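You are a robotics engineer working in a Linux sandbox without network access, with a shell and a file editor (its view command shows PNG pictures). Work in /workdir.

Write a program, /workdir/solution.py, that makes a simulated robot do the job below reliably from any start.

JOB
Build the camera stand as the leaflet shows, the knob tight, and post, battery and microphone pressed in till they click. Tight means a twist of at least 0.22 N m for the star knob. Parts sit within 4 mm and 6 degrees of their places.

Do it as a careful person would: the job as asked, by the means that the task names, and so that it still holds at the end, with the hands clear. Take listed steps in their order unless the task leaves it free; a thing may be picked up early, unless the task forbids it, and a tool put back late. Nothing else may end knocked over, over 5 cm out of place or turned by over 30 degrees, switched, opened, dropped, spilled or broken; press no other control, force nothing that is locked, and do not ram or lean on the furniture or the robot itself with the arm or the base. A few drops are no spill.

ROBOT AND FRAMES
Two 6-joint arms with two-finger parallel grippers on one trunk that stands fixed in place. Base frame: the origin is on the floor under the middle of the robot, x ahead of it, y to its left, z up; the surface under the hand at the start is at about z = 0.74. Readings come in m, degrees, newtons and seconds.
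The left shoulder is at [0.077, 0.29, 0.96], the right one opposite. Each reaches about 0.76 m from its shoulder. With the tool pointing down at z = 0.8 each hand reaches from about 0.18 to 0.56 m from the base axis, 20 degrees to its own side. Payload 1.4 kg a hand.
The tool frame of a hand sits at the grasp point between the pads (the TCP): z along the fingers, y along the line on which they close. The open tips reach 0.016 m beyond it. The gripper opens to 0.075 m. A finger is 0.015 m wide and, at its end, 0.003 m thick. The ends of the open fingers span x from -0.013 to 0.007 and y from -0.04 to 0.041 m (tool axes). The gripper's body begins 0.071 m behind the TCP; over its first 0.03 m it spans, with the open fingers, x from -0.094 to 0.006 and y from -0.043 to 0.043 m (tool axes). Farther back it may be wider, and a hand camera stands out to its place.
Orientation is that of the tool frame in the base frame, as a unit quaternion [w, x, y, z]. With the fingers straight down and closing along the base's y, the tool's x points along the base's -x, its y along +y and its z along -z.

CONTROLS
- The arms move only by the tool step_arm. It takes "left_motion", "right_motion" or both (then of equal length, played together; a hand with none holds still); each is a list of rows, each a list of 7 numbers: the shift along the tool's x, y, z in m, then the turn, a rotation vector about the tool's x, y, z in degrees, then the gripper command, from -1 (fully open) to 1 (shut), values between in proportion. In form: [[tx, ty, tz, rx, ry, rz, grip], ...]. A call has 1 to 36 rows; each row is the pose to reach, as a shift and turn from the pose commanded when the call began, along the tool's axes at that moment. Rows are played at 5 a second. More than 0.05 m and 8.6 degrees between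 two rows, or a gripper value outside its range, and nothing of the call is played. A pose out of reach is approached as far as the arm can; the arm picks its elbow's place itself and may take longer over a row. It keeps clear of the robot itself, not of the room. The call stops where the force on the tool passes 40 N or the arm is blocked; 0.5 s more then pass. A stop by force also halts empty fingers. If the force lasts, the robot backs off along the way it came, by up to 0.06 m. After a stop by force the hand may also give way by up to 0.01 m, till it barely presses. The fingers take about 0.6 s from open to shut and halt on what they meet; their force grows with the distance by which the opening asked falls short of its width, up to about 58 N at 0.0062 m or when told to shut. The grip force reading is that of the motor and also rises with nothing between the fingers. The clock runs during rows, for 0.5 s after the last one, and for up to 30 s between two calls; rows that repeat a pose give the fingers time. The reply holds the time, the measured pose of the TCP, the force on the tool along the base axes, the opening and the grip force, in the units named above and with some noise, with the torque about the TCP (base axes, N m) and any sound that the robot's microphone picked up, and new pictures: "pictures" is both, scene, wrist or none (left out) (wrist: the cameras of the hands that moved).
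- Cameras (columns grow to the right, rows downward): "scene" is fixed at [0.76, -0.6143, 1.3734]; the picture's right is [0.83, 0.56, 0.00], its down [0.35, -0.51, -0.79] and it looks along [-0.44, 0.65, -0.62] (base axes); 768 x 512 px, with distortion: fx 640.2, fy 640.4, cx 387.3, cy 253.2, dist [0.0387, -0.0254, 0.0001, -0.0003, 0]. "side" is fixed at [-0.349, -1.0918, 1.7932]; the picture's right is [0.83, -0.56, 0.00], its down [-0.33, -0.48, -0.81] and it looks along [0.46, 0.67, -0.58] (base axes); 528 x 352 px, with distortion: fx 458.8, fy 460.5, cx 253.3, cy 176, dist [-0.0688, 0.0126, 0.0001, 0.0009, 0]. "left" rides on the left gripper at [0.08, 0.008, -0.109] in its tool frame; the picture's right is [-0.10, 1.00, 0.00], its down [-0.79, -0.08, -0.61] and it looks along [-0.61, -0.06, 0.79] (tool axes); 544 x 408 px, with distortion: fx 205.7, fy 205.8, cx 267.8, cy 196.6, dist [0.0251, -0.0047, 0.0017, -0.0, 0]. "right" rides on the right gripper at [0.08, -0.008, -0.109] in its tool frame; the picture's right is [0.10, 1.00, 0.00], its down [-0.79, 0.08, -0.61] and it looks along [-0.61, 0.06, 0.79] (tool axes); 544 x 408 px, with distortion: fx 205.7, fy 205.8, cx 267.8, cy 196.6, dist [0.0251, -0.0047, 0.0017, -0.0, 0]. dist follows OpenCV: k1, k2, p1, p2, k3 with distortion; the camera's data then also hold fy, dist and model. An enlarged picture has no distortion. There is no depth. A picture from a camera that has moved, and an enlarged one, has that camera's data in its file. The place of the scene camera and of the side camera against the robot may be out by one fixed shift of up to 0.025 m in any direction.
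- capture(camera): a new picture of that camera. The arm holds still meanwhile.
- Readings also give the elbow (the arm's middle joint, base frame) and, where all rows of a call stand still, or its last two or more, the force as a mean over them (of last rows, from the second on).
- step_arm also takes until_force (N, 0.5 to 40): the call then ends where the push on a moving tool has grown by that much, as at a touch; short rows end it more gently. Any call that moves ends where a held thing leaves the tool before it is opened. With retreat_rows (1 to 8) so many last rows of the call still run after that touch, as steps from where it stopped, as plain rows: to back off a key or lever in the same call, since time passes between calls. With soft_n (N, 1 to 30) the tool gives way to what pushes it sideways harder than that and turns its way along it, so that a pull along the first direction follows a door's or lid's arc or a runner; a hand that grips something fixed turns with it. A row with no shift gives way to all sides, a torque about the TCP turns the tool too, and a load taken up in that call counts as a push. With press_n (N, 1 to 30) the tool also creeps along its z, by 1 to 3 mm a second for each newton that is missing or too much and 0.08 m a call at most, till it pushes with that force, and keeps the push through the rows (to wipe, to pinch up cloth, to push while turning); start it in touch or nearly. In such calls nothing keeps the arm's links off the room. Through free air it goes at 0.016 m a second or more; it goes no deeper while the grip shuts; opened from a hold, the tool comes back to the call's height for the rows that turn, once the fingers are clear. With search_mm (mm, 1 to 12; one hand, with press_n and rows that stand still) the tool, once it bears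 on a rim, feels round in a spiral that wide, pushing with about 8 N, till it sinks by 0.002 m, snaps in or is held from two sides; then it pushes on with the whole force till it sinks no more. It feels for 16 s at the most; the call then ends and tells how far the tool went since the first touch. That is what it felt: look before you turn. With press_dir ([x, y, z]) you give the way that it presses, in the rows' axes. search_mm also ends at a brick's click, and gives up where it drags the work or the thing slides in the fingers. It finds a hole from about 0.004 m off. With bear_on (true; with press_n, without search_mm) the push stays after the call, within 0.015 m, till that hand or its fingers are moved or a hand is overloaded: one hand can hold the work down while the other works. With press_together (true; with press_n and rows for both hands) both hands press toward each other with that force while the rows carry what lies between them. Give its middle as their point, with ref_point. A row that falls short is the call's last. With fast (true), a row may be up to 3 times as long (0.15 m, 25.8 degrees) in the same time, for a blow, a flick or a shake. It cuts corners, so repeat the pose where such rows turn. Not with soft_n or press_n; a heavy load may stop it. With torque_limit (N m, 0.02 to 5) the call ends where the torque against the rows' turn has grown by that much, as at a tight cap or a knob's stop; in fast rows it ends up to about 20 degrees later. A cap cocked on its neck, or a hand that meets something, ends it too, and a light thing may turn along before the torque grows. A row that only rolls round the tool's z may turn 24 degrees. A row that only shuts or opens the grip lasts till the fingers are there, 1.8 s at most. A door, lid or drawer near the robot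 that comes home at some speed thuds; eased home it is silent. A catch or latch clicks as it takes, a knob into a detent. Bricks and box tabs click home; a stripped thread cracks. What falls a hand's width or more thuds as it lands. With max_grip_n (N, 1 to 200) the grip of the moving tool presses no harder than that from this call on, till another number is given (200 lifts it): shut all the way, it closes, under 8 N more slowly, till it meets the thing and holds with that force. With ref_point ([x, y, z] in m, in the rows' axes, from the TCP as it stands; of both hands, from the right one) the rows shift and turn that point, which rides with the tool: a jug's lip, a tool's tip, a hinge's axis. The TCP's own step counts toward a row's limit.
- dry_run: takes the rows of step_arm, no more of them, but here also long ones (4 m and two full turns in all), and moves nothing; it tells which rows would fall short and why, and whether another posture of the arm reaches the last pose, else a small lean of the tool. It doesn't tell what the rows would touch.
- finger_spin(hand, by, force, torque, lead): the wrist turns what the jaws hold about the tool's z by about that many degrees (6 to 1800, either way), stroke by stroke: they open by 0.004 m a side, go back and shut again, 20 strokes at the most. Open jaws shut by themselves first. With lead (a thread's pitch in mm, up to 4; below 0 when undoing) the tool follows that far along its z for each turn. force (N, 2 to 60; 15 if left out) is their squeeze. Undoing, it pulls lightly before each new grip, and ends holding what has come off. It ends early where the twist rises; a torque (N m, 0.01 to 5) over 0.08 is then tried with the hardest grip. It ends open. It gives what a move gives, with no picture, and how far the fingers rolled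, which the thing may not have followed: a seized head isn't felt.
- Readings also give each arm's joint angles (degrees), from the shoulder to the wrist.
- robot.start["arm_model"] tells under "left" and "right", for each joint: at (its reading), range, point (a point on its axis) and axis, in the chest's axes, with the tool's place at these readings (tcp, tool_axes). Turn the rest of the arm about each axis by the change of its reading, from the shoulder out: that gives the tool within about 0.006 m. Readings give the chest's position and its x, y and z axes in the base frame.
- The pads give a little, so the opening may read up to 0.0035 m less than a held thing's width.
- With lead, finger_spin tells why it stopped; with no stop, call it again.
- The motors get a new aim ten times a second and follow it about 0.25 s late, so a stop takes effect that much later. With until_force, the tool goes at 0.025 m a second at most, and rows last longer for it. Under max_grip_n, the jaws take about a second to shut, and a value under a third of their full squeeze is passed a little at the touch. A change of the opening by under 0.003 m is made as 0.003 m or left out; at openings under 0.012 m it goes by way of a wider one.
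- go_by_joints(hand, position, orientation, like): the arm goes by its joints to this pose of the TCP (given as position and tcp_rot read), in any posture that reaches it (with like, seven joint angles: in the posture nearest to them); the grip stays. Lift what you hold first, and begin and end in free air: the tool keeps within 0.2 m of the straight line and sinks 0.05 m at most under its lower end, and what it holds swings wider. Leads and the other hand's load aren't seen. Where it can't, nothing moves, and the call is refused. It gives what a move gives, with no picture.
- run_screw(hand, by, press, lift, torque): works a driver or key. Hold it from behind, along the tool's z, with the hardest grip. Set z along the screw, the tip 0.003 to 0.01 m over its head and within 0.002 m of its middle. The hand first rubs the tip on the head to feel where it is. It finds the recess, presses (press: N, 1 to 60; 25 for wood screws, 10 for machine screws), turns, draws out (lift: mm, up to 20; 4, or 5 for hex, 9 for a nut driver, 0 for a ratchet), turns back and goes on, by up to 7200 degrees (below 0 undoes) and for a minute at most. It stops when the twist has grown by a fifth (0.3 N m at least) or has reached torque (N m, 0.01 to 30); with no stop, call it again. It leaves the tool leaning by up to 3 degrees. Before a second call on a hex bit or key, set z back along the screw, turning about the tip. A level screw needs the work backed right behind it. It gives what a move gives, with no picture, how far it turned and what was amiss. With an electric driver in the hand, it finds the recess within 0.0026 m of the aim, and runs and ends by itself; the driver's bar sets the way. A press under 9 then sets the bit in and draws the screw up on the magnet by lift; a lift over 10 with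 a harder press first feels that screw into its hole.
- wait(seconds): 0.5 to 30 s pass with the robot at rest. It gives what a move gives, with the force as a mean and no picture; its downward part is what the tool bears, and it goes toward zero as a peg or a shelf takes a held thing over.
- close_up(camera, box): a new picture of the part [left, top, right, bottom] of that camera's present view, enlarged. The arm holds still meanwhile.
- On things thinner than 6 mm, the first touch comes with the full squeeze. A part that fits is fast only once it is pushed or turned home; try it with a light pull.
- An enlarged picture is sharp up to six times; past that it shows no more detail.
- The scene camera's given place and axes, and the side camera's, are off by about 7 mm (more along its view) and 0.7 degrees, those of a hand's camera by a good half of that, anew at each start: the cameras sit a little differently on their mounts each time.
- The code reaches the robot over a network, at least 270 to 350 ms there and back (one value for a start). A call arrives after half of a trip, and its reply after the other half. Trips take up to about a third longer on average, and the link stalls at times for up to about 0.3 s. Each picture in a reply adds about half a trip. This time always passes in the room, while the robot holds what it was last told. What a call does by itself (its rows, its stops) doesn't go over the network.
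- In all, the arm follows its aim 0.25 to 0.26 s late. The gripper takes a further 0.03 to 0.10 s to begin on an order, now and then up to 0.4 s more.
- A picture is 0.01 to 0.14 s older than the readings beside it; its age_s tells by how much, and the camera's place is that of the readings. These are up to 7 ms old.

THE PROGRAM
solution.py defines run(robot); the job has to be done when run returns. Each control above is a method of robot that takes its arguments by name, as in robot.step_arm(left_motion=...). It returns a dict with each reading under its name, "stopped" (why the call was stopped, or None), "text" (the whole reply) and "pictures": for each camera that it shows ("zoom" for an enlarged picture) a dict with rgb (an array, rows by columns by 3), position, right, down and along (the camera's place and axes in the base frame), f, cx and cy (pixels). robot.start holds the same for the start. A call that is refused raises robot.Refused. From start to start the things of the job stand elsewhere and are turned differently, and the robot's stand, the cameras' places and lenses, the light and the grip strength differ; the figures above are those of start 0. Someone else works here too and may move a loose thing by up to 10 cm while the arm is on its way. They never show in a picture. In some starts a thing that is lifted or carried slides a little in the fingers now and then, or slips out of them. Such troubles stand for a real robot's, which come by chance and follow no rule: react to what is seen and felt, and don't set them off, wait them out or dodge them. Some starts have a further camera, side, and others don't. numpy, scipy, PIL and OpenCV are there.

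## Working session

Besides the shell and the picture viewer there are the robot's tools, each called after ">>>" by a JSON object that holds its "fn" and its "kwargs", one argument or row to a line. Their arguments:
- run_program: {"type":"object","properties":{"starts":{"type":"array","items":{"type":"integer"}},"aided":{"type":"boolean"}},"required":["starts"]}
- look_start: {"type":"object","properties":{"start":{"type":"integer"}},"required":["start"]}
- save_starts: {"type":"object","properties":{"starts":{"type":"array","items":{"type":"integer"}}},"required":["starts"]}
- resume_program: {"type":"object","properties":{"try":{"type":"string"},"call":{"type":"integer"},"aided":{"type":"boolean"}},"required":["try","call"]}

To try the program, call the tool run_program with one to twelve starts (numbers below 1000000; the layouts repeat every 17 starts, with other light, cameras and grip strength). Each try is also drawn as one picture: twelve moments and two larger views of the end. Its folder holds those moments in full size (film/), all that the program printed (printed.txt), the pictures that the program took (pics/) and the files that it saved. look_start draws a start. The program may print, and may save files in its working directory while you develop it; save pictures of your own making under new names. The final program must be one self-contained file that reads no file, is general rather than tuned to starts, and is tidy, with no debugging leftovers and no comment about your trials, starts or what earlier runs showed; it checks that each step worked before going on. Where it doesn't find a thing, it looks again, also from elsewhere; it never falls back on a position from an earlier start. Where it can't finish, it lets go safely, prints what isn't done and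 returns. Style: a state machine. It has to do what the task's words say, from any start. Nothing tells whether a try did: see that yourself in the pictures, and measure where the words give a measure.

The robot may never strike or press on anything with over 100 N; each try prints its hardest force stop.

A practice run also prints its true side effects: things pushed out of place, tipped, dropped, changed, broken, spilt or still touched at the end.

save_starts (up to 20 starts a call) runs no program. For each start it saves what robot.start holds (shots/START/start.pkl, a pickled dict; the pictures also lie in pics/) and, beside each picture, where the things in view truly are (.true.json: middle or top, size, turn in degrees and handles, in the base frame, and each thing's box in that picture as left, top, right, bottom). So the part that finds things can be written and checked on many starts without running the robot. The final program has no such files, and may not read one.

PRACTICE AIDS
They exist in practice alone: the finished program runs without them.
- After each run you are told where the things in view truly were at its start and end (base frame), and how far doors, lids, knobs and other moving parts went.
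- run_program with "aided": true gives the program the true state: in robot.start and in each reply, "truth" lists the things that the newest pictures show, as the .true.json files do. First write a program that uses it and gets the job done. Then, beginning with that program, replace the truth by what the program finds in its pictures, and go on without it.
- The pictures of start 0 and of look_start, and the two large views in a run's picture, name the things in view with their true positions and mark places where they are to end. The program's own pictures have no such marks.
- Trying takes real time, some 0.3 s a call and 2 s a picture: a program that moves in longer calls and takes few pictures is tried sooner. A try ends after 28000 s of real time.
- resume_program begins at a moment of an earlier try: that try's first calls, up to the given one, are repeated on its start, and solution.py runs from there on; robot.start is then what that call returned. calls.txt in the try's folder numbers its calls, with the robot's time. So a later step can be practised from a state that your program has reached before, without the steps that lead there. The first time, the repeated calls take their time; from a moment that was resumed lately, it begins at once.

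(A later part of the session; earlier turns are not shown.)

```bash
cd /workdir/dev/src; cat j_job.py
```

```text
# ----------------------------------------------------------------- the job

MOST_SETBACKS = 12
KNOB_TORQUE, KNOB_PITCH, THREAD = 0.58, 1.25 * MM, 2200 * DEG


class Builder:
    """The state machine: each state does one thing, checks that it worked, and returns the next state."""

    def __init__(self, robot):
        self.robot, self.belief = robot, Belief()
        self.hands = Hands(robot, self.belief)
        self.sight = Sight(robot, self.belief, self.hands.openings)
        self.planner = Planner(self.belief)
        self.arms = Arms(self.hands, self.planner)
        self.finder = Finder(self.sight, self.arms)
        self.mounted, self.foreseen, self.tight = set(), set(), False
        self.name, self.plan, self.side = None, None, "left"
        self.ahead, self.lay_down = (), False
        self.stroke, self.screwed = None, 0.0
        self.setbacks = self.tries = self.strokes = 0

    def run(self, state=None):
        state = state or self.survey
        while state:
            trace_state(self, state)  #dev
            try:
                state = state()
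            except (Mishap, self.robot.Refused) as trouble:
                trace("!! MISHAP", trouble)  #dev
                self.setbacks += 1
                state = self.recover if self.setbacks < MOST_SETBACKS + 3 else self.give_up

    # ---- what the states share

    def cameras(self):
        return self.side, "scene", other(self.side), "side"

    def seat(self, height=0.0):
        """The pose of the part in hand at this height over its seat."""
        part = PARTS[self.name]
        return self.belief.where(part.host) @ part.seat @ shift(z=height) @ self.plan.likeness

    def tool_for(self, T):
        """The tool's pose that puts the part in hand at T."""
        return T @ inv(self.belief.value[self.name])

    def misplacement(self):
        """How far the part in hand is from its seat: a twist in the seat's axes."""
        likeness = inv(self.plan.likeness)
        return untwist(inv(self.seat() @ likeness) @ self.belief.where(self.name) @ likeness)

    def foot(self):
        """The point of the part that goes into its seat first."""
        return (self.belief.where(self.name) @ inv(self.plan.likeness))[:3, 3]

    def over_seat(self):
        return (self.plan.spot is None and PARTS[self.name].host in self.belief
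                and norm(self.misplacement()[:2]) < 15 * MM)

    def clicked(self):
        return PARTS[self.name].clicks and self.hands.heard("snap", "click")

    def inspect(self, wide=False):
        """Looks at the part in hand and at what it goes on, from two sides at least, and gives its misplacement."""
        name, part = self.name, PARTS[self.name]
        hosts = [part.host] + [STEPS[STEPS.index(name) - 1]] * (name in ("spacer", "arm", "knob"))
        mouth = (self.seat(part.tight) @ inv(self.plan.likeness))[:3, 3]
        points = self.sight.corners(name)
        points = np.vstack([mouth, points if wide else points[np.linalg.norm(points - mouth, axis=1) < 0.045]])
        held, below = [], []
        for camera in self.cameras():
            if camera in self.sight.frames and min(held.count(True), below.count(True)) < 2:
                seen = self.sight.look(camera, [name] + hosts, points, 0.035 if wide else 0.02)
                held.append(seen[name])
                below.append(any(seen.get(host) for host in hosts) or seen[part.host])
        if True not in below and False in below:
            self.find_stand()
        if wide and True not in held and self.sight.confirm(name, self.cameras(), widen=2.5) is False:
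            self.lay_down = True
            raise Mishap(f"the {name} is not seen in the hand")
        miss = self.misplacement()
        trace("misplaced", miss[:3] * 1e3, miss[3:] / DEG, "sigma", np.sqrt(np.diag(self.belief.doubt(part.host, name)[1]))[:3] * 1e3, held, below)  #dev
        return miss

    def find_stand(self):
        if not self.sight.confirm("plate", self.cameras(), 2, widen=3.0):
            self.belief.forget("plate")
            raise Mishap("the plate is not where it was")

    def let_go(self, parent):
        name, side, hands = self.name, self.side, self.hands
        hands.masses[side] = hands.widths[side] = 0.0
        hands.relax(side)
        self.belief.attach(name, parent)
        self.belief.loosen(name, spread(0.7, 0.7, 0.7, 1.5, 1.5, 1.5))
        hands.set_opening(side, opening_for(self.plan.width, self.belief.where(side)))
        with suppress(Mishap):
            self.arms.back_off(side)

    # ---- choosing what to do

    def survey(self):
        self.finder.survey(self.robot.start["pictures"])
        for name in PARTS:
            if name not in self.belief:
                self.finder.search(name)
        trace_truth(self.belief)  #dev
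        return self.next_step

    def next_step(self):
        to_do = [name for name in STEPS if name not in self.mounted]
        self.ahead, self.lay_down = (), False
        if self.setbacks >= MOST_SETBACKS:
            return self.give_up
        if "plate" not in self.belief:
            self.name = "plate"
            return self.search
        if "knob" in self.mounted and not self.tight:
            return self.tighten
        if not to_do:
            return self.finish
        self.name = to_do[0]
        self.finder.review()
        return self.look_ahead if self.name in self.belief else self.search

    def search(self):
        if self.finder.search(self.name):
            return self.next_step
        if self.name in STEPS and self.find_on_seat((0.0,)):
            return self.check_seat
        self.setbacks += 3
        raise Mishap(f"the {self.name} is not found")

    def look_ahead(self):
        """Fetches a later part now if the stand will be in its way by then."""
        for k, name in enumerate(STEPS):
            if k > STEPS.index(self.name) and name not in self.foreseen and all(n in self.belief for n in STEPS[:k + 1]):
                self.foreseen.add(name)
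                if self.planner.plan(name, seated=STEPS[:k]) is None:
                    self.name, self.ahead, self.lay_down = name, STEPS[:k], True
                    break
        return self.choose

    def choose(self):
        name = self.name
        self.plan = self.planner.plan(name, None, self.ahead, self.lay_down)
        if self.plan is None and self.ahead:
            return self.next_step
        if self.plan is None:
            self.belief.forget(name)
            self.setbacks += 1
            raise Mishap(f"no way to take the {name}")
        self.side = self.plan.side
        stations = self.planner.stations(name, self.plan, self.planner.room(self.side))
        self.arms.make_way(self.side, stations, [T[:3, 3] for T in stations[1::2]])
        return self.approach

    # ---- taking a part

    def find_again(self, enough):
        """Makes sure that the part still lies where it did, and gives the tool's pose to take it."""
        name, belief = self.name, self.belief
        if not self.sight.confirm(name, self.cameras(), enough, border=0.03):
            belief.forget(name)
            raise Mishap(f"the {name} is not where it was")
        return self.plan.pick(belief.where(name))

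    def approach(self):
        name, plan, side, hands = self.name, self.plan, self.side, self.hands
        planned, opening = plan.pick(self.belief.where(name)), plan.opening(self.belief.where(name))
        room = self.planner.room(side)
        hands.set_opening(side, opening)
        self.arms.travel(side, room.joints(room.way_out(planned, opening)))
        self.sight.overview(side)
        pick = self.find_again(2)
        if (norm(pick[:3, 3] - planned[:3, 3]) > 0.025 or angle_of(inv(planned) @ pick) > 25 * DEG
                or np.isinf(self.planner.room(side).close_quarters(name, pick, plan.width, opening, LIFT, -1.5 * MM))):
            raise Mishap(f"the {name} cannot be taken as planned")
        hands.line(side, pick @ shift(z=-26 * MM))
        pick = self.find_again(1)
        for allowed in (2.0, 2.6, 3.5):
            hands.settle(side, pick)
            pick = self.find_again(1)
            miss = untwist(inv(pick) @ self.belief.where(side))
            trace("pick miss", miss[:3] * 1e3, miss[3:] / DEG)  #dev
            if norm(miss[:3] * [1, 0.6, 1]) < allowed * MM and norm(miss[3:]) < 1.4 * allowed * DEG:
                return self.grasp
        self.planner.banned.append((name, side, pick))
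        raise Mishap(f"the hand does not get to the {name}")

    def grasp(self):
        name, plan, side, belief, hands = self.name, self.plan, self.side, self.belief, self.hands
        pick, rise = plan.pick(belief.where(name)), self.planner.lift_for(name)
        miss = untwist(inv(belief.where(side)) @ pick)
        hands.set_opening(side, 0)
        trace("grasped", hands.openings[side], plan.width)  #dev
        if abs(hands.openings[side] - plan.width + MM) > 3.5 * MM:
            hands.set_opening(side, plan.opening(belief.where(name)))
            self.planner.banned.append((name, side, pick))
            belief.loosen(name, spread(3, 3, 1, 1, 1, 5))
            raise Mishap(f"the fingers did not close on the {name} as planned")
        held = twist(miss * [1, 0, 1, 0, 1, 0]) @ inv(plan.grasp)
        A = adjoint(inv(held))
        belief.put(name, side, held, A @ spread(1.5, 0.4, 1.5, 1, 2.5, 1.5) @ A.T * (1 + 8 * abs(plan.skew)))
        hands.masses[side], hands.widths[side] = PARTS[name].mass, hands.openings[side]
        hands.sounds, self.tries = "", 0
        hands.line(side, shift(z=rise) @ belief.where(side), 0.2)
        return self.carry

    def carry(self):
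        name, side = self.name, self.side
        if not self.sight.confirm(name, self.cameras(), 2):
            self.sight.confirm(name, self.cameras(), 2, widen=2.5)
        plan = self.planner.plan(name, self.plan, self.ahead, self.lay_down)
        if plan is None:
            self.lay_down = not self.lay_down
            raise Mishap(f"no way on with the {name}")
        self.plan = plan
        stations = self.planner.stations(name, plan, self.planner.room(side))
        self.arms.make_way(side, stations, [stations[-1][:3, 3]])
        self.arms.travel(side, self.hands.joints(side, stations[2]))
        self.sight.overview(side)
        return self.align if plan.spot is None else self.set_down

    def set_down(self):
        name, spot, belief = self.name, self.plan.spot, self.belief
        self.sight.confirm(name, self.cameras(), 2)
        with suppress(Stop):
            self.hands.line(self.side, self.tool_for(shift(z=-1.5 * MM) @ spot), 0.08, rock=True)
        self.let_go(None)
        T = PARTS[name].laid(spot, belief.where(name))
        belief.put(name, None, T, about(T, apply(T, PARTS[name].shape.centre), spread(3, 3, 0.5, 0.5, 0.5, 4)))
        if self.tries or not self.sight.confirm(name, self.cameras(), 2):
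            belief.forget(name)
            self.finder.search(name, True)
        self.setbacks += not self.ahead
        return self.next_step

    # ---- mounting it

    def align(self):
        """Brings the part right over its seat."""
        self.inspect(True)
        slid = untwist(self.belief.value[self.name] @ self.plan.grasp)
        if norm(slid[:3]) > 4 * MM or norm(slid[3:]) > 5 * DEG:
            return self.carry
        for _ in range(3):
            self.hands.settle(self.side, self.tool_for(self.seat(PARTS[self.name].clear + 4 * MM)))
            miss = self.inspect()
            if norm(miss[:2]) < 2.5 * MM and norm(miss[3:]) < 2 * DEG:
                break
        return self.insert

    def entered(self, miss):
        depth = PARTS[self.name].tight - miss[2]
        return depth > (1.2 if norm(miss[:2]) < 1.2 * MM else 2.4) * MM

    def insert(self):
        """Lowers the part onto the mouth of its fit and feels its way in; failing that, lifts it for another try."""
        side, part, hands = self.side, PARTS[self.name], self.hands
        mouth, aside = self.seat(part.tight - MM), np.zeros(3)
        hands.line(side, self.tool_for(mouth), 0.05, rock=True)
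        trace("sunk", self.misplacement()[:3] * 1e3, hands.forces[side])  #dev
        for least, most in ((0.3, 1.5), (1, 3.5), (2.5, 6)):
            hands.feel(side, self.tool_for(shift(*aside) @ mouth), self.foot(), least * MM, most * MM)
            trace("wiggled", self.misplacement()[:3] * 1e3, hands.forces[side])  #dev
            if self.entered(self.misplacement()):
                break
            aside += 0.6 * ((mouth @ inv(self.plan.likeness))[:3, 3] - self.foot()) * [1, 1, 0]
        if self.misplacement()[2] > part.tight - 5 * MM and not self.entered(self.inspect()):
            return self.withdraw
        return self.lower if part.tight > 14 * MM else self.press if part.clicks else self.release

    def lower(self):
        """Slides the part down a long fit."""
        side, part, hands = self.side, PARTS[self.name], self.hands
        hands.line(side, self.tool_for(self.seat(-2 * MM)), 0.1, rock=True)
        trace("home", self.misplacement()[:3] * 1e3, hands.forces[side])  #dev
        if self.misplacement()[2] > (6 if part.clicks else 3) * MM:
            hands.feel(side, self.tool_for(self.seat(self.misplacement()[2] - 3 * MM)), self.foot(), MM, 4 * MM)
            hands.line(side, self.tool_for(self.seat(-2 * MM)), 0.1, rock=True)
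            trace("home", self.misplacement()[:3] * 1e3, hands.forces[side])  #dev
            if self.inspect()[2] > 9 * MM:
                return self.withdraw
        return self.press if part.clicks else self.release

    def withdraw(self):
        rise = PARTS[self.name].clear + HOVER - self.misplacement()[2]
        self.hands.line(self.side, shift(z=rise) @ self.belief.where(self.side), 0.15)
        self.tries += 1
        if self.tries % 3 == 0:
            self.lay_down = self.tries % 6 == 0
            raise Mishap(f"the {self.name} does not go in")
        return self.align

    def press(self):
        """Presses harder and harder till the part clicks."""
        for force in (19, 23, 27, 31):
            if not self.clicked():
                with suppress(Stop):
                    self.hands.press(self.side, self.foot(), force)
                trace("push", force, self.misplacement()[:3] * 1e3, self.misplacement()[3:] / DEG, self.hands.sounds)  #dev
        if not self.clicked():
            raise Mishap(f"the {self.name} did not click")
        return self.release

    def release(self):
        self.belief.relabel(self.name, inv(self.plan.likeness))
        self.let_go(PARTS[self.name].host)
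        for camera in (self.side, "scene"):
            self.sight.look(camera, [self.name, PARTS[self.name].host])
        return self.check_seat

    def check_seat(self):
        """A part that is not down in its seat, or has not clicked, stays on the list and is taken up again."""
        name, part, belief = self.name, PARTS[self.name], self.belief
        miss = untwist(inv(part.seat) @ belief.value[name])
        trace("seated", name, miss[:3] * 1e3, miss[3:] / DEG)  #dev
        trace_truth(belief)  #dev
        down = (norm(miss[:2]) < 4 * MM and miss[2] < (10.5 if name == "knob" else 5) * MM
                and norm(miss[3:5 if name == "knob" else 6]) < 6 * DEG)
        if not (self.clicked() if part.clicks else down):
            self.setbacks += 1
            return self.next_step
        belief.observe(part.host, name, part.seat, part.play)
        self.mounted.add(name)
        self.hands.sounds, self.setbacks = "", 0
        return self.next_step

    # ---- tightening the knob

    def tighten(self):
        """Brings a hand to the knob, for strokes as long as it can make."""
        self.name = "knob"
        side, stroke = self.planner.stroke()
        if side is None:
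            raise Mishap("no hand can turn the knob")
        self.side, self.stroke, self.strokes = side, stroke, 0
        trace("stroke", self.side, len(self.stroke), np.degrees(np.arccos(-self.stroke[0][2, 2])))  #dev
        self.arms.make_way(side, [self.round_knob(angle) for angle in np.linspace(0, self.sweep(), 5)],
                           [self.belief.where("knob")[:3, 3]])
        self.hands.set_opening(side, KNOB_OPENING)
        room = self.planner.room(side)
        self.arms.travel(side, room.joints(room.way_out(self.round_knob(0), KNOB_OPENING)))
        self.sight.overview(side)
        self.find_knob()
        self.hands.line(side, self.round_knob(0))
        return self.turn

    def sweep(self):
        return (len(self.stroke) - 1) * 10 * DEG

    def round_knob(self, angle):
        """The tool's pose at this angle of a stroke."""
        return pose(rz(-angle), self.belief.where("knob")[:3, 3]) @ self.stroke[0]

    def sweep_to(self, start, end, pace, **options):
        angles = np.linspace(start, end, int(abs(end - start) / (10 * DEG)) + 2)[1:]
        self.hands.move(self.side, [self.hands.joints(self.side, self.round_knob(a)) for a in angles], pace, **options)

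    def find_knob(self):
        if not self.sight.confirm("knob", self.cameras(), 2):
            self.find_stand()

    def grip_knob(self):
        hands, side = self.hands, self.side
        if self.strokes % 4 == 0:
            self.find_knob()
        miss = untwist(inv(self.round_knob(0)) @ self.belief.where(side))
        trace("knob", self.strokes, untwist(inv(PARTS["knob"].seat) @ self.belief.value["knob"])[:3] * 1e3, "plate", self.belief.where("plate")[:2, 3] * 1e3, round(yaw_of(self.belief.where("plate")) / DEG, 1), "off", miss[:3] * 1e3)  #dev
        if norm(miss[:3]) > 2.5 * MM:
            hands.settle(side, self.round_knob(0))
        hands.set_opening(side, 0)
        if abs(hands.openings[side] - 38 * MM) > 3 * MM:
            hands.set_opening(side, KNOB_OPENING)
            if self.sight.confirm("knob", self.cameras(), widen=2.5) is False:
                self.find_stand()
                self.belief.forget("knob")
                self.mounted.remove("knob")
                self.screwed = 0.0
            raise Mishap("the fingers did not close on the knob")

    def turn(self):
        """One stroke. Near the end of the thread, or once the knob resists, it goes in steps and reads the twist."""
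        belief, hands, side = self.belief, self.hands, self.side
        self.grip_knob()
        angle, twist_felt, stopped = 0.0, 0.0, False
        while angle < self.sweep() - 4 * DEG and twist_felt < KNOB_TORQUE:
            wary = stopped or twist_felt > 0.25
            step = 7 * DEG if wary else max(THREAD - self.screwed - angle, 18 * DEG)
            try:
                self.sweep_to(angle, min(angle + step, self.sweep()), 0.5 if wary else 0.9, force=-4 * Z,
                              **({"torque_limit": 0.5} if step > 30 * DEG else {}))
                stopped, twist_felt = False, hands.torques[side][2]
            except Stop as stop:
                if "torque" not in str(stop):
                    hands.set_opening(side, KNOB_OPENING)
                    raise
                stopped = True
            angle += -rotvec(belief.where(side) @ inv(self.round_knob(angle)))[2]
            trace("turned", round(angle / DEG), round((self.screwed + angle) / DEG), hands.torques[side], hands.forces[side])  #dev
        if twist_felt > 0.25:
            hands.relax(side)
        hands.set_opening(side, KNOB_OPENING)
        self.screwed, self.strokes = self.screwed + angle, self.strokes + 1
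        belief.value["knob"] = belief.value["knob"] @ pose(rz(-angle), -KNOB_PITCH * angle / (2 * np.pi) * Z)
        belief.loosen("knob", spread(0.05, 0.05, 0.3, 0.1, 0.1, 3))
        if twist_felt >= KNOB_TORQUE:
            return self.check_knob
        if self.screwed > 1.6 * THREAD:
            self.screwed = THREAD
            raise Mishap("the knob does not come tight")
        self.sweep_to(angle, 0, 1.0)
        return self.turn

    def check_knob(self):
        """The knob has to be down on the arm; lamp and arm stand straight under it."""
        belief = self.belief
        self.arms.back_off(self.side)
        for name in ("lamp", "spacer", "arm"):
            belief.put(name, "post", PARTS[name].seat, spread(0.3, 0.3, 0.3, 0.5, 0.5, 1))
        for camera in (self.side, "scene"):
            self.sight.look(camera, ["arm", "knob", "lamp"], border=0.03)
        height = belief.between("arm", "knob")[0][2, 3] - 20 * MM
        trace("knob height", height * 1e3)  #dev
        if height > 3.5 * MM:
            raise Mishap("the knob resists but is not down")
        self.tight, self.setbacks = True, 0
        return self.next_step

    # ---- setbacks and the end

    def recover(self):
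        """Gets the hand clear after a mishap, and finds out whether it still holds its part."""
        side, hands = self.side, self.hands
        hands.pause()
        name = self.arms.held(side)
        if name is None:
            if hands.grips[side] == 1:
                hands.set_opening(side, KNOB_OPENING)
            with suppress(Mishap):
                self.arms.back_off(side)
            return self.next_step
        if self.over_seat() and self.clicked():
            return self.release
        if hands.has_lost(side):
            return self.retrieve
        rise = PARTS[name].clear + HOVER - self.misplacement()[2] if self.over_seat() else 0.0
        if rise > 0:
            hands.line(side, shift(z=rise) @ self.belief.where(side), 0.15)
        if "plate" not in self.belief and not self.finder.search("plate"):
            raise Mishap("the plate is not found")
        self.lay_down |= self.setbacks >= MOST_SETBACKS
        return self.carry

    def retrieve(self):
        """Seeks a part that has slipped out of the hand: on its seat, if it was over that, and round about."""
        name, side = self.name, self.side
        heights = (0.0, min(self.misplacement()[2], PARTS[name].tight)) if self.over_seat() else ()
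        self.belief.forget(name)
        self.hands.set_opening(side, self.plan.width + 5 * MM)
        with suppress(Mishap):
            self.arms.back_off(side)
        if self.find_on_seat(heights):
            return self.check_seat
        self.finder.search(name, True)
        return self.next_step

    def find_on_seat(self, heights):
        name, part, belief = self.name, PARTS[self.name], self.belief
        last = belief.where(name) if name in belief.value else None
        for height in heights if part.host in belief else ():
            belief.put(name, part.host, part.seat @ shift(z=height), spread(1.5, 1.5, 7, 3, 3, 6))
            if self.sight.confirm(name, self.cameras(), 2, border=0.03, widen=0):
                return True
            belief.put(name, None, belief.where(name) if last is None else last, ON_TABLE)
            belief.forget(name)
        return False

    def lower_and_let_go(self):
        room, T = self.planner.room(self.side), self.belief.where(self.side)
        load = apply(self.belief.value[self.name], PARTS[self.name].skin)
        while joint_room(room.joints(T)) > 2 * DEG and min(room.gaps(room.joints(T), self.plan.width, load)) > 0:
            T = shift(z=-2 * MM) @ T
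        with suppress(Mishap):
            self.hands.line(self.side, T, 0.15)
        self.let_go(None)

    def give_up(self):
        with suppress(Mishap, self.robot.Refused):
            if self.arms.held(self.side):
                self.lower_and_let_go()
        self.park()
        left = [f"the {name} is not mounted" for name in STEPS if name not in self.mounted]
        print("Not done:", ", ".join(left + ["the knob is not tight"] * (not self.tight)))

    def park(self):
        for side in SIDE:
            with suppress(Mishap, self.robot.Refused):
                self.arms.perch(side)

    def finish(self):
        """Takes the hands clear, and looks once more at the parts that nothing holds down."""
        self.park()
        for name in ("camera", "battery", "microphone"):
            if self.sight.confirm(name, ("scene", "side", *SIDE), widen=2.5) is False:
                trace("not on its seat", name)  #dev
                self.belief.forget(name)
                if self.finder.search(name, True):
                    self.mounted.remove(name)
                    return self.next_step
                self.park()
                print(f"Not sure: the {name} was mounted, but is not seen in its place")
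                break
        trace("DONE")  #dev
        return None


def run(robot):
    Builder(robot).run()
```

```bash
cd /workdir/dev/src; cat h_hands.py i_arms.py _dev.py; cat ../build.py
```

```text
# ------------------------------------------------------------------- hands

STIFFNESS = np.array([80.0, 80.0, 80.0, 10.0, 10.0, 10.0])
FRICTION = np.radians([0.2, 0.55, 0.3, 0.4, 0.35, 0.35])
RELUCTANCE = np.array([0.65, 1.8, 1.0, 0.35, 0.5, 0.8])
ROW_SHIFT, ROW_TURN, MOST_LEAD = 0.044, 7.5 * DEG, 10 * DEG
FEELING_FORCE = 2.2


class Mishap(Exception):
    """A move that did not go as planned."""


class Stop(Mishap):
    """A move that the robot ended early."""


def read_joints(reply, side):
    """The joint readings, made finer by the reading of the tool's position."""
    q = np.radians(np.delete(reply[side + "_joint angles"], 2))
    J = jacobian(side, q)[:3]
    miss = reply[side + "_position"] - tool_pose(side, q)[:3, 3]
    return q + J.T @ np.linalg.solve(J @ J.T + 0.02 * np.eye(3), miss)


def timed(side, path, pace):
    """A path's postures at each row, at a share of the full speed and easing in and out."""
    fine = [path[0]]
    for q in path[1:]:
        count = int(route_length(side, fine[-1], q) / 0.012) + 1
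        fine += list(fine[-1] + (q - fine[-1]) * np.arange(1, count + 1)[:, None] / count)
    tools = [tool_pose(side, q) for q in fine]
    way = np.cumsum([0] + [max(norm(B[:3, 3] - A[:3, 3]) / ROW_SHIFT, angle_of(inv(A) @ B) / ROW_TURN, 1e-6)
                           for A, B in zip(tools, tools[1:])]) / pace
    count = int(np.ceil(way[-1])) + 2
    speeds = np.minimum(np.minimum(np.arange(count) + 1, count - np.arange(count)) / 3, 1)
    marks = np.cumsum(speeds) / speeds.sum() * way[-1]
    return np.array([np.interp(marks, way, joint) for joint in np.transpose(fine)]).T


def dying_sway(side, q, count):
    """Rows of a sway of each joint by more than its friction, in the directions that move the tool least."""
    sways = FRICTION * list(product([1], *[(1, -1)] * 5))
    quiet = sways[np.argmin(np.linalg.norm(sways @ jacobian(side, q)[:3].T * [1, 1, 1.5], axis=1))]
    sizes = np.r_[np.full(count - 11, 2.8), np.linspace(2.8, 0.8, 10), 0]
    return (sizes * (-1) ** np.arange(count))[:, None] * quiet


class Hands:
    """Moves the soft arms. An arm's aim leads its joints by friction, by its load and by the push that is wanted."""

    def __init__(self, robot, belief):
        self.robot, self.belief, self.sounds = robot, belief, ""
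        self.openings, self.forces, self.torques, self.aims, self.leans = {}, {}, {}, {}, {}
        self.grips, self.masses, self.widths = (dict.fromkeys(SIDE, value) for value in (-1.0, 0.0, 0.0))
        for side in SIDE:
            self.aims[side], self.leans[side] = read_joints(robot.start, side), np.zeros(6)
            belief.add_arm(side, self.aims[side])
        self.note(robot.start)

    def note(self, reply):
        TRACE["t"] = reply["time_s"]  #dev
        TRACE["truth"] = reply.get("truth")  #dev
        TRACE["reply"] = reply  #dev
        self.sounds += "".join(line for line in reply["text"].splitlines() if line.startswith("heard"))
        for side in SIDE:
            self.belief.note_joints(side, read_joints(reply, side))
            self.openings[side] = reply[side + "_grip_width"]
            self.forces[side] = np.array(reply.get(side + "_mean force", reply[side + "_ft_force"]))
            self.torques[side] = np.array(reply[side + "_ft_torque"])

    def pause(self):
        reply = self.robot.wait(seconds=0.6)
        self.note(reply)
        return reply

    def reset_aim(self, side):
        """A stop leaves the aim at a pose that is not told; a move by joints to the present pose makes it known."""
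        reply = self.pause()
        self.aims[side] = self.belief.joints[side]
        position, orientation, like = ([float(v) for v in reply[side + key]]
                                       for key in ("_position", "_tcp_rot", "_joint angles"))
        with suppress(self.robot.Refused):
            self.note(self.robot.go_by_joints(hand=side, position=position, orientation=orientation, like=like))

    def play(self, side, postures, **options):
        """Aims at these postures, one a row."""
        postures = list(postures)
        while postures:
            back, rows = inv(tool_pose(side, self.aims[side])), []
            for q in postures[:36]:
                step = untwist(back @ tool_pose(side, q))
                if norm(step[3:]) > 150 * DEG:
                    break
                rows.append([*step[:3].tolist(), *np.degrees(step[3:]).tolist(), self.grips[side]])
            before = self.belief.joints[side]
            reply = self.robot.step_arm(**{side + "_motion": rows}, pictures="none", **options)
            self.note(reply)
            self.aims[side], postures = postures[len(rows) - 1], postures[len(rows):]
            trace_move(self, side, before, len(rows), reply)  #dev
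            if reply["stopped"] or "out of reach" in reply["text"]:
                self.reset_aim(side)
                raise Stop(reply["stopped"] or "out of reach")
            if self.has_lost(side):
                raise Mishap("the part slipped out")

    def has_lost(self, side):
        return self.openings[side] < self.widths[side] / 2

    def heard(self, *sounds):
        return any(sound in self.sounds for sound in sounds)

    def push_lead(self, side, q, force, point=None):
        """How far the aim has to lead the joints to push with this force, at the tool or at another point."""
        lever = np.zeros(3) if point is None else point - self.belief.where(side)[:3, 3]
        return jacobian(side, q).T @ np.r_[force, np.cross(lever, force)] / STIFFNESS

    def steady_lead(self, side, q):
        return self.leans[side] + self.push_lead(side, q, 9.81 * self.masses[side] * Z)

    def move(self, side, path, pace=1.0, rock=False, force=np.zeros(3), **options):
        """Takes the joints through these postures, easing in and out; pace is a share of the full speed.

        Friction is made up for by a lead in the way that each joint goes, or more finely (rock) by a sway
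        of the aim that dies away at the end.
        """
        start = self.belief.joints[side]
        postures = timed(side, [start] + list(path), pace)
        if rock:
            postures = np.vstack([postures, postures[[-1] * 11]])
            leads = dying_sway(side, postures[-1], len(postures))
        else:
            leads = [np.zeros(6)]
            for change in np.diff(np.vstack([start, postures]), axis=0):
                leads.append(np.clip(leads[-1] + RELUCTANCE * change, -FRICTION, FRICTION))
            leads = leads[1:]
        aims = [q + lead + self.steady_lead(side, q) + self.push_lead(side, q, force) for q, lead in zip(postures, leads)]
        self.play(side, self.bridge(side, aims[0]) + aims + aims[-1:] * (1 if rock else 2), **options)

    def bridge(self, side, q, pace=0.9):
        """Rows that lead from the present aim to just before this one."""
        aim = self.aims[side]
        D = inv(tool_pose(side, aim)) @ tool_pose(side, q)
        count = int(max(norm(D[:3, 3]) / ROW_SHIFT, angle_of(D) / ROW_TURN) / pace) + 1
        return [aim + (q - aim) * k / count for k in range(1, count)]

    def joints(self, side, T):
        """The readings at which the tool truly has this pose."""
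        q = joints_for(side, inv(self.belief.mounting(side)) @ T)
        if joint_room(q) > 0:
            q = q - self.belief.joint_error(side, q)
        if joint_room(q) <= 0:
            raise Mishap("out of reach")
        return q

    def line(self, side, T, pace=0.25, **options):
        """Takes the tool straight to this pose."""
        here = self.belief.where(side)
        count = int(norm(T[:3, 3] - here[:3, 3]) / 0.01 + angle_of(inv(here) @ T) / (5 * DEG)) + 1
        self.move(side, [self.joints(side, blend(here, T, k / count)) for k in range(1, count + 1)], pace, **options)

    def settle(self, side, T, pace=0.15):
        """Comes finely to a pose in free air. What then remains is a steady error, and is partly learnt."""
        self.line(side, T, pace, rock=True)
        error = self.joints(side, T) - self.belief.joints[side]
        if np.abs(error).max() < DEG:
            self.leans[side] += 0.25 * error

    def feel(self, side, T, point, least, most):
        """At the tool pose T, leans lightly on a point of the held part and draws it round in a level spiral."""
        q = self.joints(side, T)
        J = jacobian(side, q)
        J = J[:3] + np.cross(J[3:].T, point - self.belief.where(side)[:3, 3]).T
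        easiest = (J / STIFFNESS).T @ np.linalg.inv(J / STIFFNESS @ J.T)
        radii = np.r_[0, least / 2, np.linspace(least, most, 22), most * np.array([0.7, 0.4, 0.2]), np.zeros(6)]
        sways = dying_sway(side, q, len(radii))
        aim = q + self.steady_lead(side, q) + self.push_lead(side, q, -FEELING_FORCE * Z, point)
        self.play(side, self.bridge(side, aim, 0.1) + [aim + easiest @ (radius * rz(k * np.pi / 4)[:, 0]) + sway
                                                       for k, (radius, sway) in enumerate(zip(radii, sways))])

    def relax(self, side):
        """Takes all push off what the hand touches."""
        q = self.belief.joints[side]
        aim = q + self.steady_lead(side, q)
        self.play(side, self.bridge(side, aim, 0.3) + [aim] * 2)

    def press(self, side, point, force):
        """One stroke that leans down on a point of the held part with up to this force, and eases off again."""
        q = self.belief.joints[side]
        rest, lead = q + self.steady_lead(side, q), self.push_lead(side, q, -Z, point)
        force = min(force, MOST_LEAD / np.abs(lead[:3]).max())
        rise = list(np.linspace(2, force, int(force / 2.5)))
        aims = [np.clip(rest + f * lead, JOINT_LOW + DEG, JOINT_HIGH - DEG) for f in rise + [force] * 3 + rise[::-1] + [2]]
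        self.play(side, self.bridge(side, aims[0], 0.5) + aims)

    def set_opening(self, side, opening):
        """Opens or shuts the fingers on the spot; an opening of 0 grips."""
        self.grips[side] = float(np.clip(1 - 2 * opening / FULL_OPENING, -1, 1))
        self.masses[side] = self.widths[side] = 0.0
        self.play(side, [self.aims[side]] * 2)


# ---------------------------------------------------- travelling and searching

class Arms:
    """Takes the arms from place to place, round the things that the belief knows of."""

    def __init__(self, hands, planner):
        self.hands, self.planner, self.belief = hands, planner, hands.belief

    def held(self, side):
        return next((name for name in PARTS if name in self.belief and self.belief.parent[name] == side), None)

    def travel(self, side, goal, make_room=True):
        """Goes to a posture by a roomy way if there is one, else slowly by a tight one."""
        name, start = self.held(side), self.belief.joints[side]
        load = name and apply(self.belief.value[name], PARTS[name].skin)
        for ease, effort, pace in ((1.0, 60, 0.6 if name else 0.9), (TIGHT, 120, 0.3), (TIGHT, 500, 0.3)):
            room = self.planner.room(side)
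            path = room.route(start, goal, self.hands.openings[side], load, ease, effort)
            trace("route", side, ease, effort, path and len(path), why_ends(room, self.hands.openings[side], load) if path is None else "")  #dev
            if path:
                return self.hands.move(side, path, pace)
            if effort == 120 and make_room:
                self.perch(other(side), -1)
        raise Mishap("no free way")

    def perch(self, side, which=0):
        if norm(PERCHES[side][which] - self.belief.joints[side]) > 4 * DEG:
            self.travel(side, PERCHES[side][which], False)

    def make_way(self, side, tools, watched):
        """Perches the other arm clear of these tool poses, and of the scene camera's view of some points."""
        belief, mate = self.belief, other(side)
        postures = [q for q in self.planner.room(side).joints(np.array(tools)) if joint_room(q) > 0]
        postures += [(a + b) / 2 for a, b in zip(postures, postures[1:])] + [belief.joints[side]]
        working = np.vstack([arm_balls(belief, side, q)[::2] for q in postures])
        eye = belief.where("scene")[:3, 3]
        rays = [np.c_[p + np.linspace(0.05, 0.8, 25)[:, None] * (eye - p), np.full(25, 0.02)] for p in watched]

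        def drawback(k):
            balls = arm_balls(belief, mate, PERCHES[mate][k])
            return (0.1 * k + 0.15 * (norm(PERCHES[mate][k] - belief.joints[mate]) > 4 * DEG)
                    + 60 * max(0, 0.07 - gap_between(balls, working)) + sum(gap_between(balls, ray) < 0 for ray in rays))

        which = min(range(len(PERCHES[mate])), key=drawback)
        if norm(PERCHES[mate][which] - belief.joints[mate]) > 4 * DEG:
            self.travel(mate, PERCHES[mate][which])

    def back_off(self, side):
        """Draws an empty hand back along its fingers."""
        here = self.belief.where(side)
        self.hands.line(side, self.planner.room(side).way_out(here, self.hands.openings[side]), 0.4)


class Finder:
    """Seeks parts whose place is not known, with all cameras and from more and more places."""

    LOOKOUTS = [np.array([x, y, TABLE]) for x, y in ((0.45, 0), (0.3, 0.2), (0.3, -0.2), (0.55, 0.22), (0.55, -0.22))]

    def __init__(self, sight, arms):
        self.sight, self.arms, self.belief, self.planner = sight, arms, sight.belief, arms.planner

    def views(self):
        return {camera: self.sight.overview(camera) for camera in self.sight.frames}

    def gather(self, views, names, fallen=False, near=None, strict=False):
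        """Seeks these parts in the pictures."""
        sight = self.sight
        for name, camera in product(names, ("scene", "left", "right", "side")):
            if camera not in views or name in self.belief:
                continue
            if name == "post" and (("block" in self.belief and self.find_post(camera)) or not fallen):
                continue
            if sight.seek(views[camera], name, fallen, near, strict):
                self.planner.ground.note_parts([sight.corners(name)])
                for view in views.values() if name in ("plate", "block") else ():
                    sight.follow(view, name)

    def find_post(self, camera):
        """Seeks the post in its block, whose two ends look much alike."""
        belief, sight = self.belief, self.sight
        for _ in range(2):
            belief.put("post", "block", POST_IN_BLOCK, spread(1.5, 1.5, 1, 1.5, 1.5, 4))
            if sight.look(camera, ["post"], widen=0)["post"]:
                return True
            belief.forget("post")
            belief.relabel("block", pose(rz(np.pi)))
        return False

    def note_ground(self, views):
        for view in views.values():
            flat = Overhead(view, self.belief.where(view.frame), self.sight.blockers(view.frame))
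            self.planner.ground.bare |= flat.layer(0, TABLE_TINT)[0, flat.RIM:-flat.RIM, flat.RIM:-flat.RIM] > 0.6

    def survey(self, pictures):
        """Finds the kit, first from where the hands begin and then from their perches."""
        views = {camera: self.sight.develop(camera, picture, True) for camera, picture in pictures.items()}
        for side in SIDE:
            self.sight.calibrate(views[side])
        self.gather(views, list(PARTS), strict=True)
        self.note_ground(views)
        for side in SIDE:
            self.arms.hands.move(side, PERCHES[side][:1], 0.8)
        views = self.views()
        for side in SIDE:
            self.sight.calibrate(views[side])
        self.gather(views, list(PARTS))
        self.note_ground(views)

    def review(self):
        """Seeks the loose parts that no longer lie where they did."""
        view = self.sight.overview("scene")
        for name in self.sight.known():
            if (self.belief.parent[name] is None and self.sight.misses(view, name)
                    and self.sight.confirm(name, self.sight.frames) is False):
                trace("gone", name)  #dev
                self.belief.forget(name)
                self.search(name)

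    def lookouts(self, targets):
        """Takes a free hand to where it sees each target in turn, and gives its picture."""
        for turned, target in product((0.0, 0.9, -0.9), targets):
            for side in sorted(SIDE, key=lambda s: norm(shoulder(s) - target)):
                room = self.planner.room(side)
                q = next(room.viewpoints(target, self.arms.hands.openings[side], turned), None)
                if q is not None and not self.arms.held(side):
                    self.arms.travel(side, q)
                    yield {side: self.sight.overview(side)}
                    break

    def search(self, name, fallen=False):
        """Seeks a part round its last known place, and then everywhere."""
        belief, wanted = self.belief, ["block"] * (name == "post") + [name]
        last = None
        if name in belief.value:
            last = np.r_[apply(belief.where(name), PARTS[name].shape.centre)[:2], TABLE]
        if name == "post" and "block" in belief and self.sight.confirm("block", self.sight.frames) is False:
            belief.forget("block")

        def found_in(views):
            for any_pose, near in [(fallen, last)] * (last is not None) + [(False, None), (True, None)]:
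                if name not in belief:
                    self.gather(views, wanted, any_pose, near)
            return name in belief

        if last is not None and found_in({"scene": self.sight.overview("scene")}):
            return True
        for side in SIDE:
            if not self.arms.held(side):
                self.arms.perch(side)
        return found_in(self.views()) or any(
            found_in(views) for views in self.lookouts([last] * (last is not None) + self.LOOKOUTS))
import os
TRACE={'file':None,'n':0,'pics':False,'t':0}
def trace(*a):
    import numpy as np
    np.set_printoptions(precision=2,suppress=True,linewidth=200)
    if TRACE['file']: print('%.0f'%TRACE['t'],*a,file=TRACE['file'],flush=True)
def trace_fit(sight,view,name,match,fit,expected,good,slack):
    if not TRACE['file']: return
    if not hasattr(view,'id'): TRACE['n']+=1;view.id=TRACE['n'];view.im=np.ascontiguousarray((255*(view.rgb/255.)**0.7).astype(np.uint8));view.k=0
    if fit is None: trace('  fit',view.id,view.camera,name,'none');return
    c=PARTS[name].shape.middle;E=sight.belief.where(view.frame)[:3,:3]
    d=E@(apply(fit.pose,c)-apply(expected,c));r=E@rotvec(fit.pose@inv(expected))
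    trace('  fit',view.id,view.camera,name,'OK ' if good else 'BAD','s%.2f n%d seen%.2f sur%.1f tint%.2f c%.2f'%(fit.score,fit.count,fit.share_seen,fit.surprise,match.tint_share(fit.pose),match.shows_accent(fit.pose)),(d*1e3).round(1),(r/DEG).round(1),'' if slack is None else 'slack' if not isinstance(slack,str) else slack)
    if TRACE['pics']:
        for p in match.samples(fit.pose,400)[1]: cv2.circle(view.im,tuple(np.round(p*16).astype(int)),12,(0,255,0) if good else (255,0,0),-1,cv2.LINE_AA,4)
        view.k+=1;cv2.putText(view.im,f'{view.id} {view.camera} {name} {fit.score:.2f}',(4,14*view.k),0,.45,(255,255,0),1,cv2.LINE_AA)
        os.makedirs('ov',exist_ok=True);cv2.imwrite(f'ov/{view.id:03d}.jpg',view.im[:,:,::-1])
MOVES=[]
def trace_move(hands,side,before,n,reply):
    q=hands.belief.joints[side];aim=hands.aims[side]
    MOVES.append((TRACE['t'],side,before,q,aim,n,hands.masses[side],hands.leans[side].copy(),TRACE.get('state'),None,reply['stopped']))
    extra=[l for l in reply['text'].split('\n') if not l.startswith(('left_','right_','chest','time_s','stops so far','hardest')) and 'joints allow' not in l and l.strip()]
    if TRACE.get('moves') or extra: trace('    mv',side[0],n,(hands.belief.where(side)[:3,3]*1e3).round(1),'lead',np.degrees(aim-q),'F',hands.forces[side].round(1),'w%.1f'%(hands.openings[side]*1e3),*extra)
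TRUE={'plate':('stand plate',(0,0,20)),'post':('square post',(0,0,90)),'block':('post block',(0,0,17)),'spacer':('square spacer',(0,0,14)),'lamp':('ring lamp',(70,0,10)),'arm':('camera arm',(64,0,10)),'camera':('video camera',(0,0,40)),'battery':('camera battery',(0,0,10.3)),'knob':('star knob',(0,0,13)),'microphone':('microphone',(0,0,49))}
def trace_truth(belief):
    trace('belief',*[f'{n} {(apply(belief.where(n),np.array(TRUE[n][1])*MM)*1e3).round().tolist()} {yaw_of(belief.where(n))/DEG:.0f}' if n in belief else n+' MISSING' for n in PARTS])
import pickle
class Counter:
    def __init__(s,robot): s.r=robot;s.n=0;s.start=robot.start;s.Refused=robot.Refused
    def __getattr__(s,k):
        f=getattr(s.r,k)
        def g(**kw):
            s.n+=1;return f(**kw)
        return g
class Pk(pickle.Pickler):
    def persistent_id(s,o):
        if isinstance(o,type) and o.__module__==Counter.__module__: return o.__name__
        if isinstance(o,Counter): return 'ROBOT'
class Un(pickle.Unpickler):
    def persistent_load(s,k): return TRACE['robot'] if k=='ROBOT' else globals()[k]
def trace_state(b,state):
    TRACE['state']=state.__name__;trace('==',state.__name__,b.name,'call',b.robot.n)
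    if state.__name__ in ('choose','align','tighten','press','turn','recover','search','carry','finish'):
        g,l=b.planner.grasps,b.sight.lenses;b.planner.grasps={}
        import copy
        b.sight.lenses={}
        for k,v in l.items():
            v=b.sight.lenses[k]=copy.copy(v);v.rgb=v.images=v.colours=None
        os.makedirs('st',exist_ok=True)
        with open(f'st/{b.robot.n}.pkl','wb') as f: Pk(f).dump((b,state.__name__,TRACE['n'],b.robot.n))
        b.planner.grasps,b.sight.lenses=g,l
def dev_run(robot,pics=True,moves=False,resume=None,state=None):
    import time,traceback,resource
    TRACE.update(file=open('log.txt','w'),pics=pics,moves=moves,robot=Counter(robot));t=time.time()
    try:
        if resume:
            b,name,TRACE['n'],TRACE['robot'].n=Un(open(resume,'rb')).load();b.run(getattr(b,state or name))
        else: real_run(TRACE['robot'])
    except Exception: trace(traceback.format_exc());print('EXCEPTION',traceback.format_exc()[-300:])
    trace('cpu %.0f real %.0f rss %.0f'%(time.process_time(),time.time()-t,resource.getrusage(0).ru_maxrss/1e3));pickle.dump(MOVES,open('moves.pkl','wb'))
def why_ends(rm,op,load=None):
    if not TRACE['file']: return
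    TRACE['why']=1;o=[f'k={rm.last_route[1]}']
    for T,a,t in rm.last_route[0]:
        rm.gaps(rm.joints(T),op,load);k=sorted(rm.why,key=rm.why.get)[:2];o.append(f'{(T[:3,3]*1e3).round()} '+' '.join(f'{x} {rm.why[x]*1e3:.0f}' for x in k))
    TRACE['why']=0;return ' '.join(o)
"""build.py dev [pics moves resume state] [+exp.py] | final : writes /workdir/solution.py"""
import glob,sys,re
extra=[a[1:] for a in sys.argv if a.startswith('+')];sys.argv=[a for a in sys.argv if not a.startswith('+')]
files=sorted(glob.glob('/workdir/dev/src/[a-z]*.py'))+extra;text=''.join(open(f).read() for f in files)
if sys.argv[1]=='dev':
    args=sys.argv[2:4]
    if len(sys.argv)>4: args+=[repr('/workdir/runs/%s/st/%s.pkl'%tuple(sys.argv[4].split(':')))]+[repr(a) for a in sys.argv[5:]]
    text=open('/workdir/dev/src/_dev.py').read()+text.replace('def run(robot):','def real_run(robot):')+'\ndef run(robot): dev_run(robot,%s)\n'%(','.join(args) or 'True')
    text="import os\nfor k in ('OMP_NUM_THREADS','OPENBLAS_NUM_THREADS'): os.environ[k]='1'\n"+text
else:
    text=''.join(l for l in text.splitlines(True) if not l.rstrip().endswith('#dev'))
compile(text,'solution.py','exec');open('/workdir/solution.py','w').write(text);print(len(text.splitlines()),'lines')
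```

```bash
cd /workdir; cat dev/lg.sh; W=190 dev/lg.sh 024_start42 1005 1175 | head -120
```

```text
#!/bin/bash
# lg.sh RUN from to [extra-exclude] : condensed log between sim times
awk -v a=$2 -v b=$3 '$1>=a && $1<=b' /workdir/runs/$1/log.txt | grep -v "${4:-^[0-9]*   fit\| mv .*w[0-9.]*$}" | grep -v 'guesses\|^[0-9]* mark\| belief \|route .* 1.0 60 [0-9]\|  carry True' | cut -c1-${W:-170}
1006 == check_seat battery call 440
1006 seated battery [0.16 0.24 2.77] [ 1.1  -0.02  0.09]
1006 == next_step battery call 440
1006 == look_ahead microphone call 441
1006 == choose microphone call 441
1006 plan microphone 0 False ('right', 3.92, 0.025, [4.0, -0.0, 85.0], 'skew', 10, 'tilt', 48, None)
1012 == approach microphone call 442
1027 pick miss [-0.4  -1.18  0.92] [ 0.11 -0.26 -0.07]
1027 == grasp microphone call 451
1030 grasped 0.0251 0.025
1032 == carry microphone call 453
1032   shifted microphone microphone
1032 plan microphone 0 False ('right', 1.03, 0.025, [4.0, -1.0, 84.0], 'skew', 0, 'tilt', 48, None)
1036     mv r 36 [464.  172.4 839. ] lead [-52.95 -32.78  25.72  26.5  -41.24  33.2 ] F [-0.2 -0.9 -0.1] w0.0 stopped in row 4 (right hand): the held thing left the tool; the commanded pose 
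1039 !! MISHAP stopped in row 4 (right hand): the held thing left the tool; the commanded pose is now the measured one
1039 == recover microphone call 458
1040 == retrieve microphone call 459
1053     mv l 8 [ 286.6  235.  1074.2] lead [-3.49  1.02  5.44 -3.24 -2.45 -2.56] F [ 0.6 -0.5  0.6] w53.1 left hand out of reach, approached as far as the arm can: row 5 (row 5: the arm wou
1056 !! MISHAP out of reach
1056 == recover microphone call 469
1059 == next_step microphone call 471
1059 == search microphone call 472
1066     mv l 5 [ 288.   238.4 1066.2] lead [-2.31  0.63  4.19 -2.61 -1.64 -1.87] F [-0.4 -0.2  0.3] w53.1 left hand out of reach, approached as far as the arm can: row 2 (row 2: the arm wou
1069 !! MISHAP out of reach
1069 == recover microphone call 478
1072 == next_step microphone call 480
1072 == search microphone call 481
1080     mv l 5 [ 288.1  239.4 1061.6] lead [-2.04  0.3   3.28 -2.12 -1.49 -1.55] F [ 1.  -0.9  0.7] w53.1 left hand out of reach, approached as far as the arm can: row 2 (row 2: the arm wou
1083 !! MISHAP out of reach
1083 == recover microphone call 488
1085     mv r 5 [426.7 170.8 875.3] lead [ 0.04  0.11 -0.56  0.3  -0.03  0.15] F [-0.2 -2.2 -0.1] w30.0 right hand out of reach, approached as far as the arm can: row 1 (row 1: the arm would
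1088 == next_step microphone call 492
1088 == search microphone call 493
1098     mv l 5 [ 288.4  239.7 1061.4] lead [-2.08  0.33  3.23 -2.07 -1.55 -1.46] F [0.9 1.5 2.9] w53.1 left hand out of reach, approached as far as the arm can: row 1 (row 1: the arm would 
1100 !! MISHAP out of reach
1100 == recover microphone call 502
1104 == next_step microphone call 504
1104 == search microphone call 505
1114     mv l 5 [ 288.3  239.9 1061.4] lead [-1.95  0.28  3.26 -2.13 -1.48 -1.46] F [ 0.  -0.2 -0.1] w53.1 left hand out of reach, approached as far as the arm can: row 1 (row 1: the arm wou
1117 !! MISHAP out of reach
1117 == recover microphone call 514
1120 == next_step microphone call 516
1120 == search microphone call 517
1131     mv l 5 [ 288.1  241.5 1057.8] lead [-1.58  0.51  2.37 -1.64 -1.36 -1.16] F [-0.7  0.2 -1.5] w53.1 left hand out of reach, approached as far as the arm can: row 2 (row 2: the arm wou
1134 !! MISHAP out of reach
1134 == recover microphone call 526
1137 == next_step microphone call 528
1137 == search microphone call 529
1151 verdicts microphone 0.6 [True] up [ 1.   -0.    0.07]
1151 == next_step microphone call 543
1151 == look_ahead microphone call 544
1151 == choose microphone call 544
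1151 plan microphone 0 False ('right', 2.65, 0.025, [4.0, -0.0, 85.0], 'skew', 0, 'tilt', 48, None)
1162 == approach microphone call 545
```

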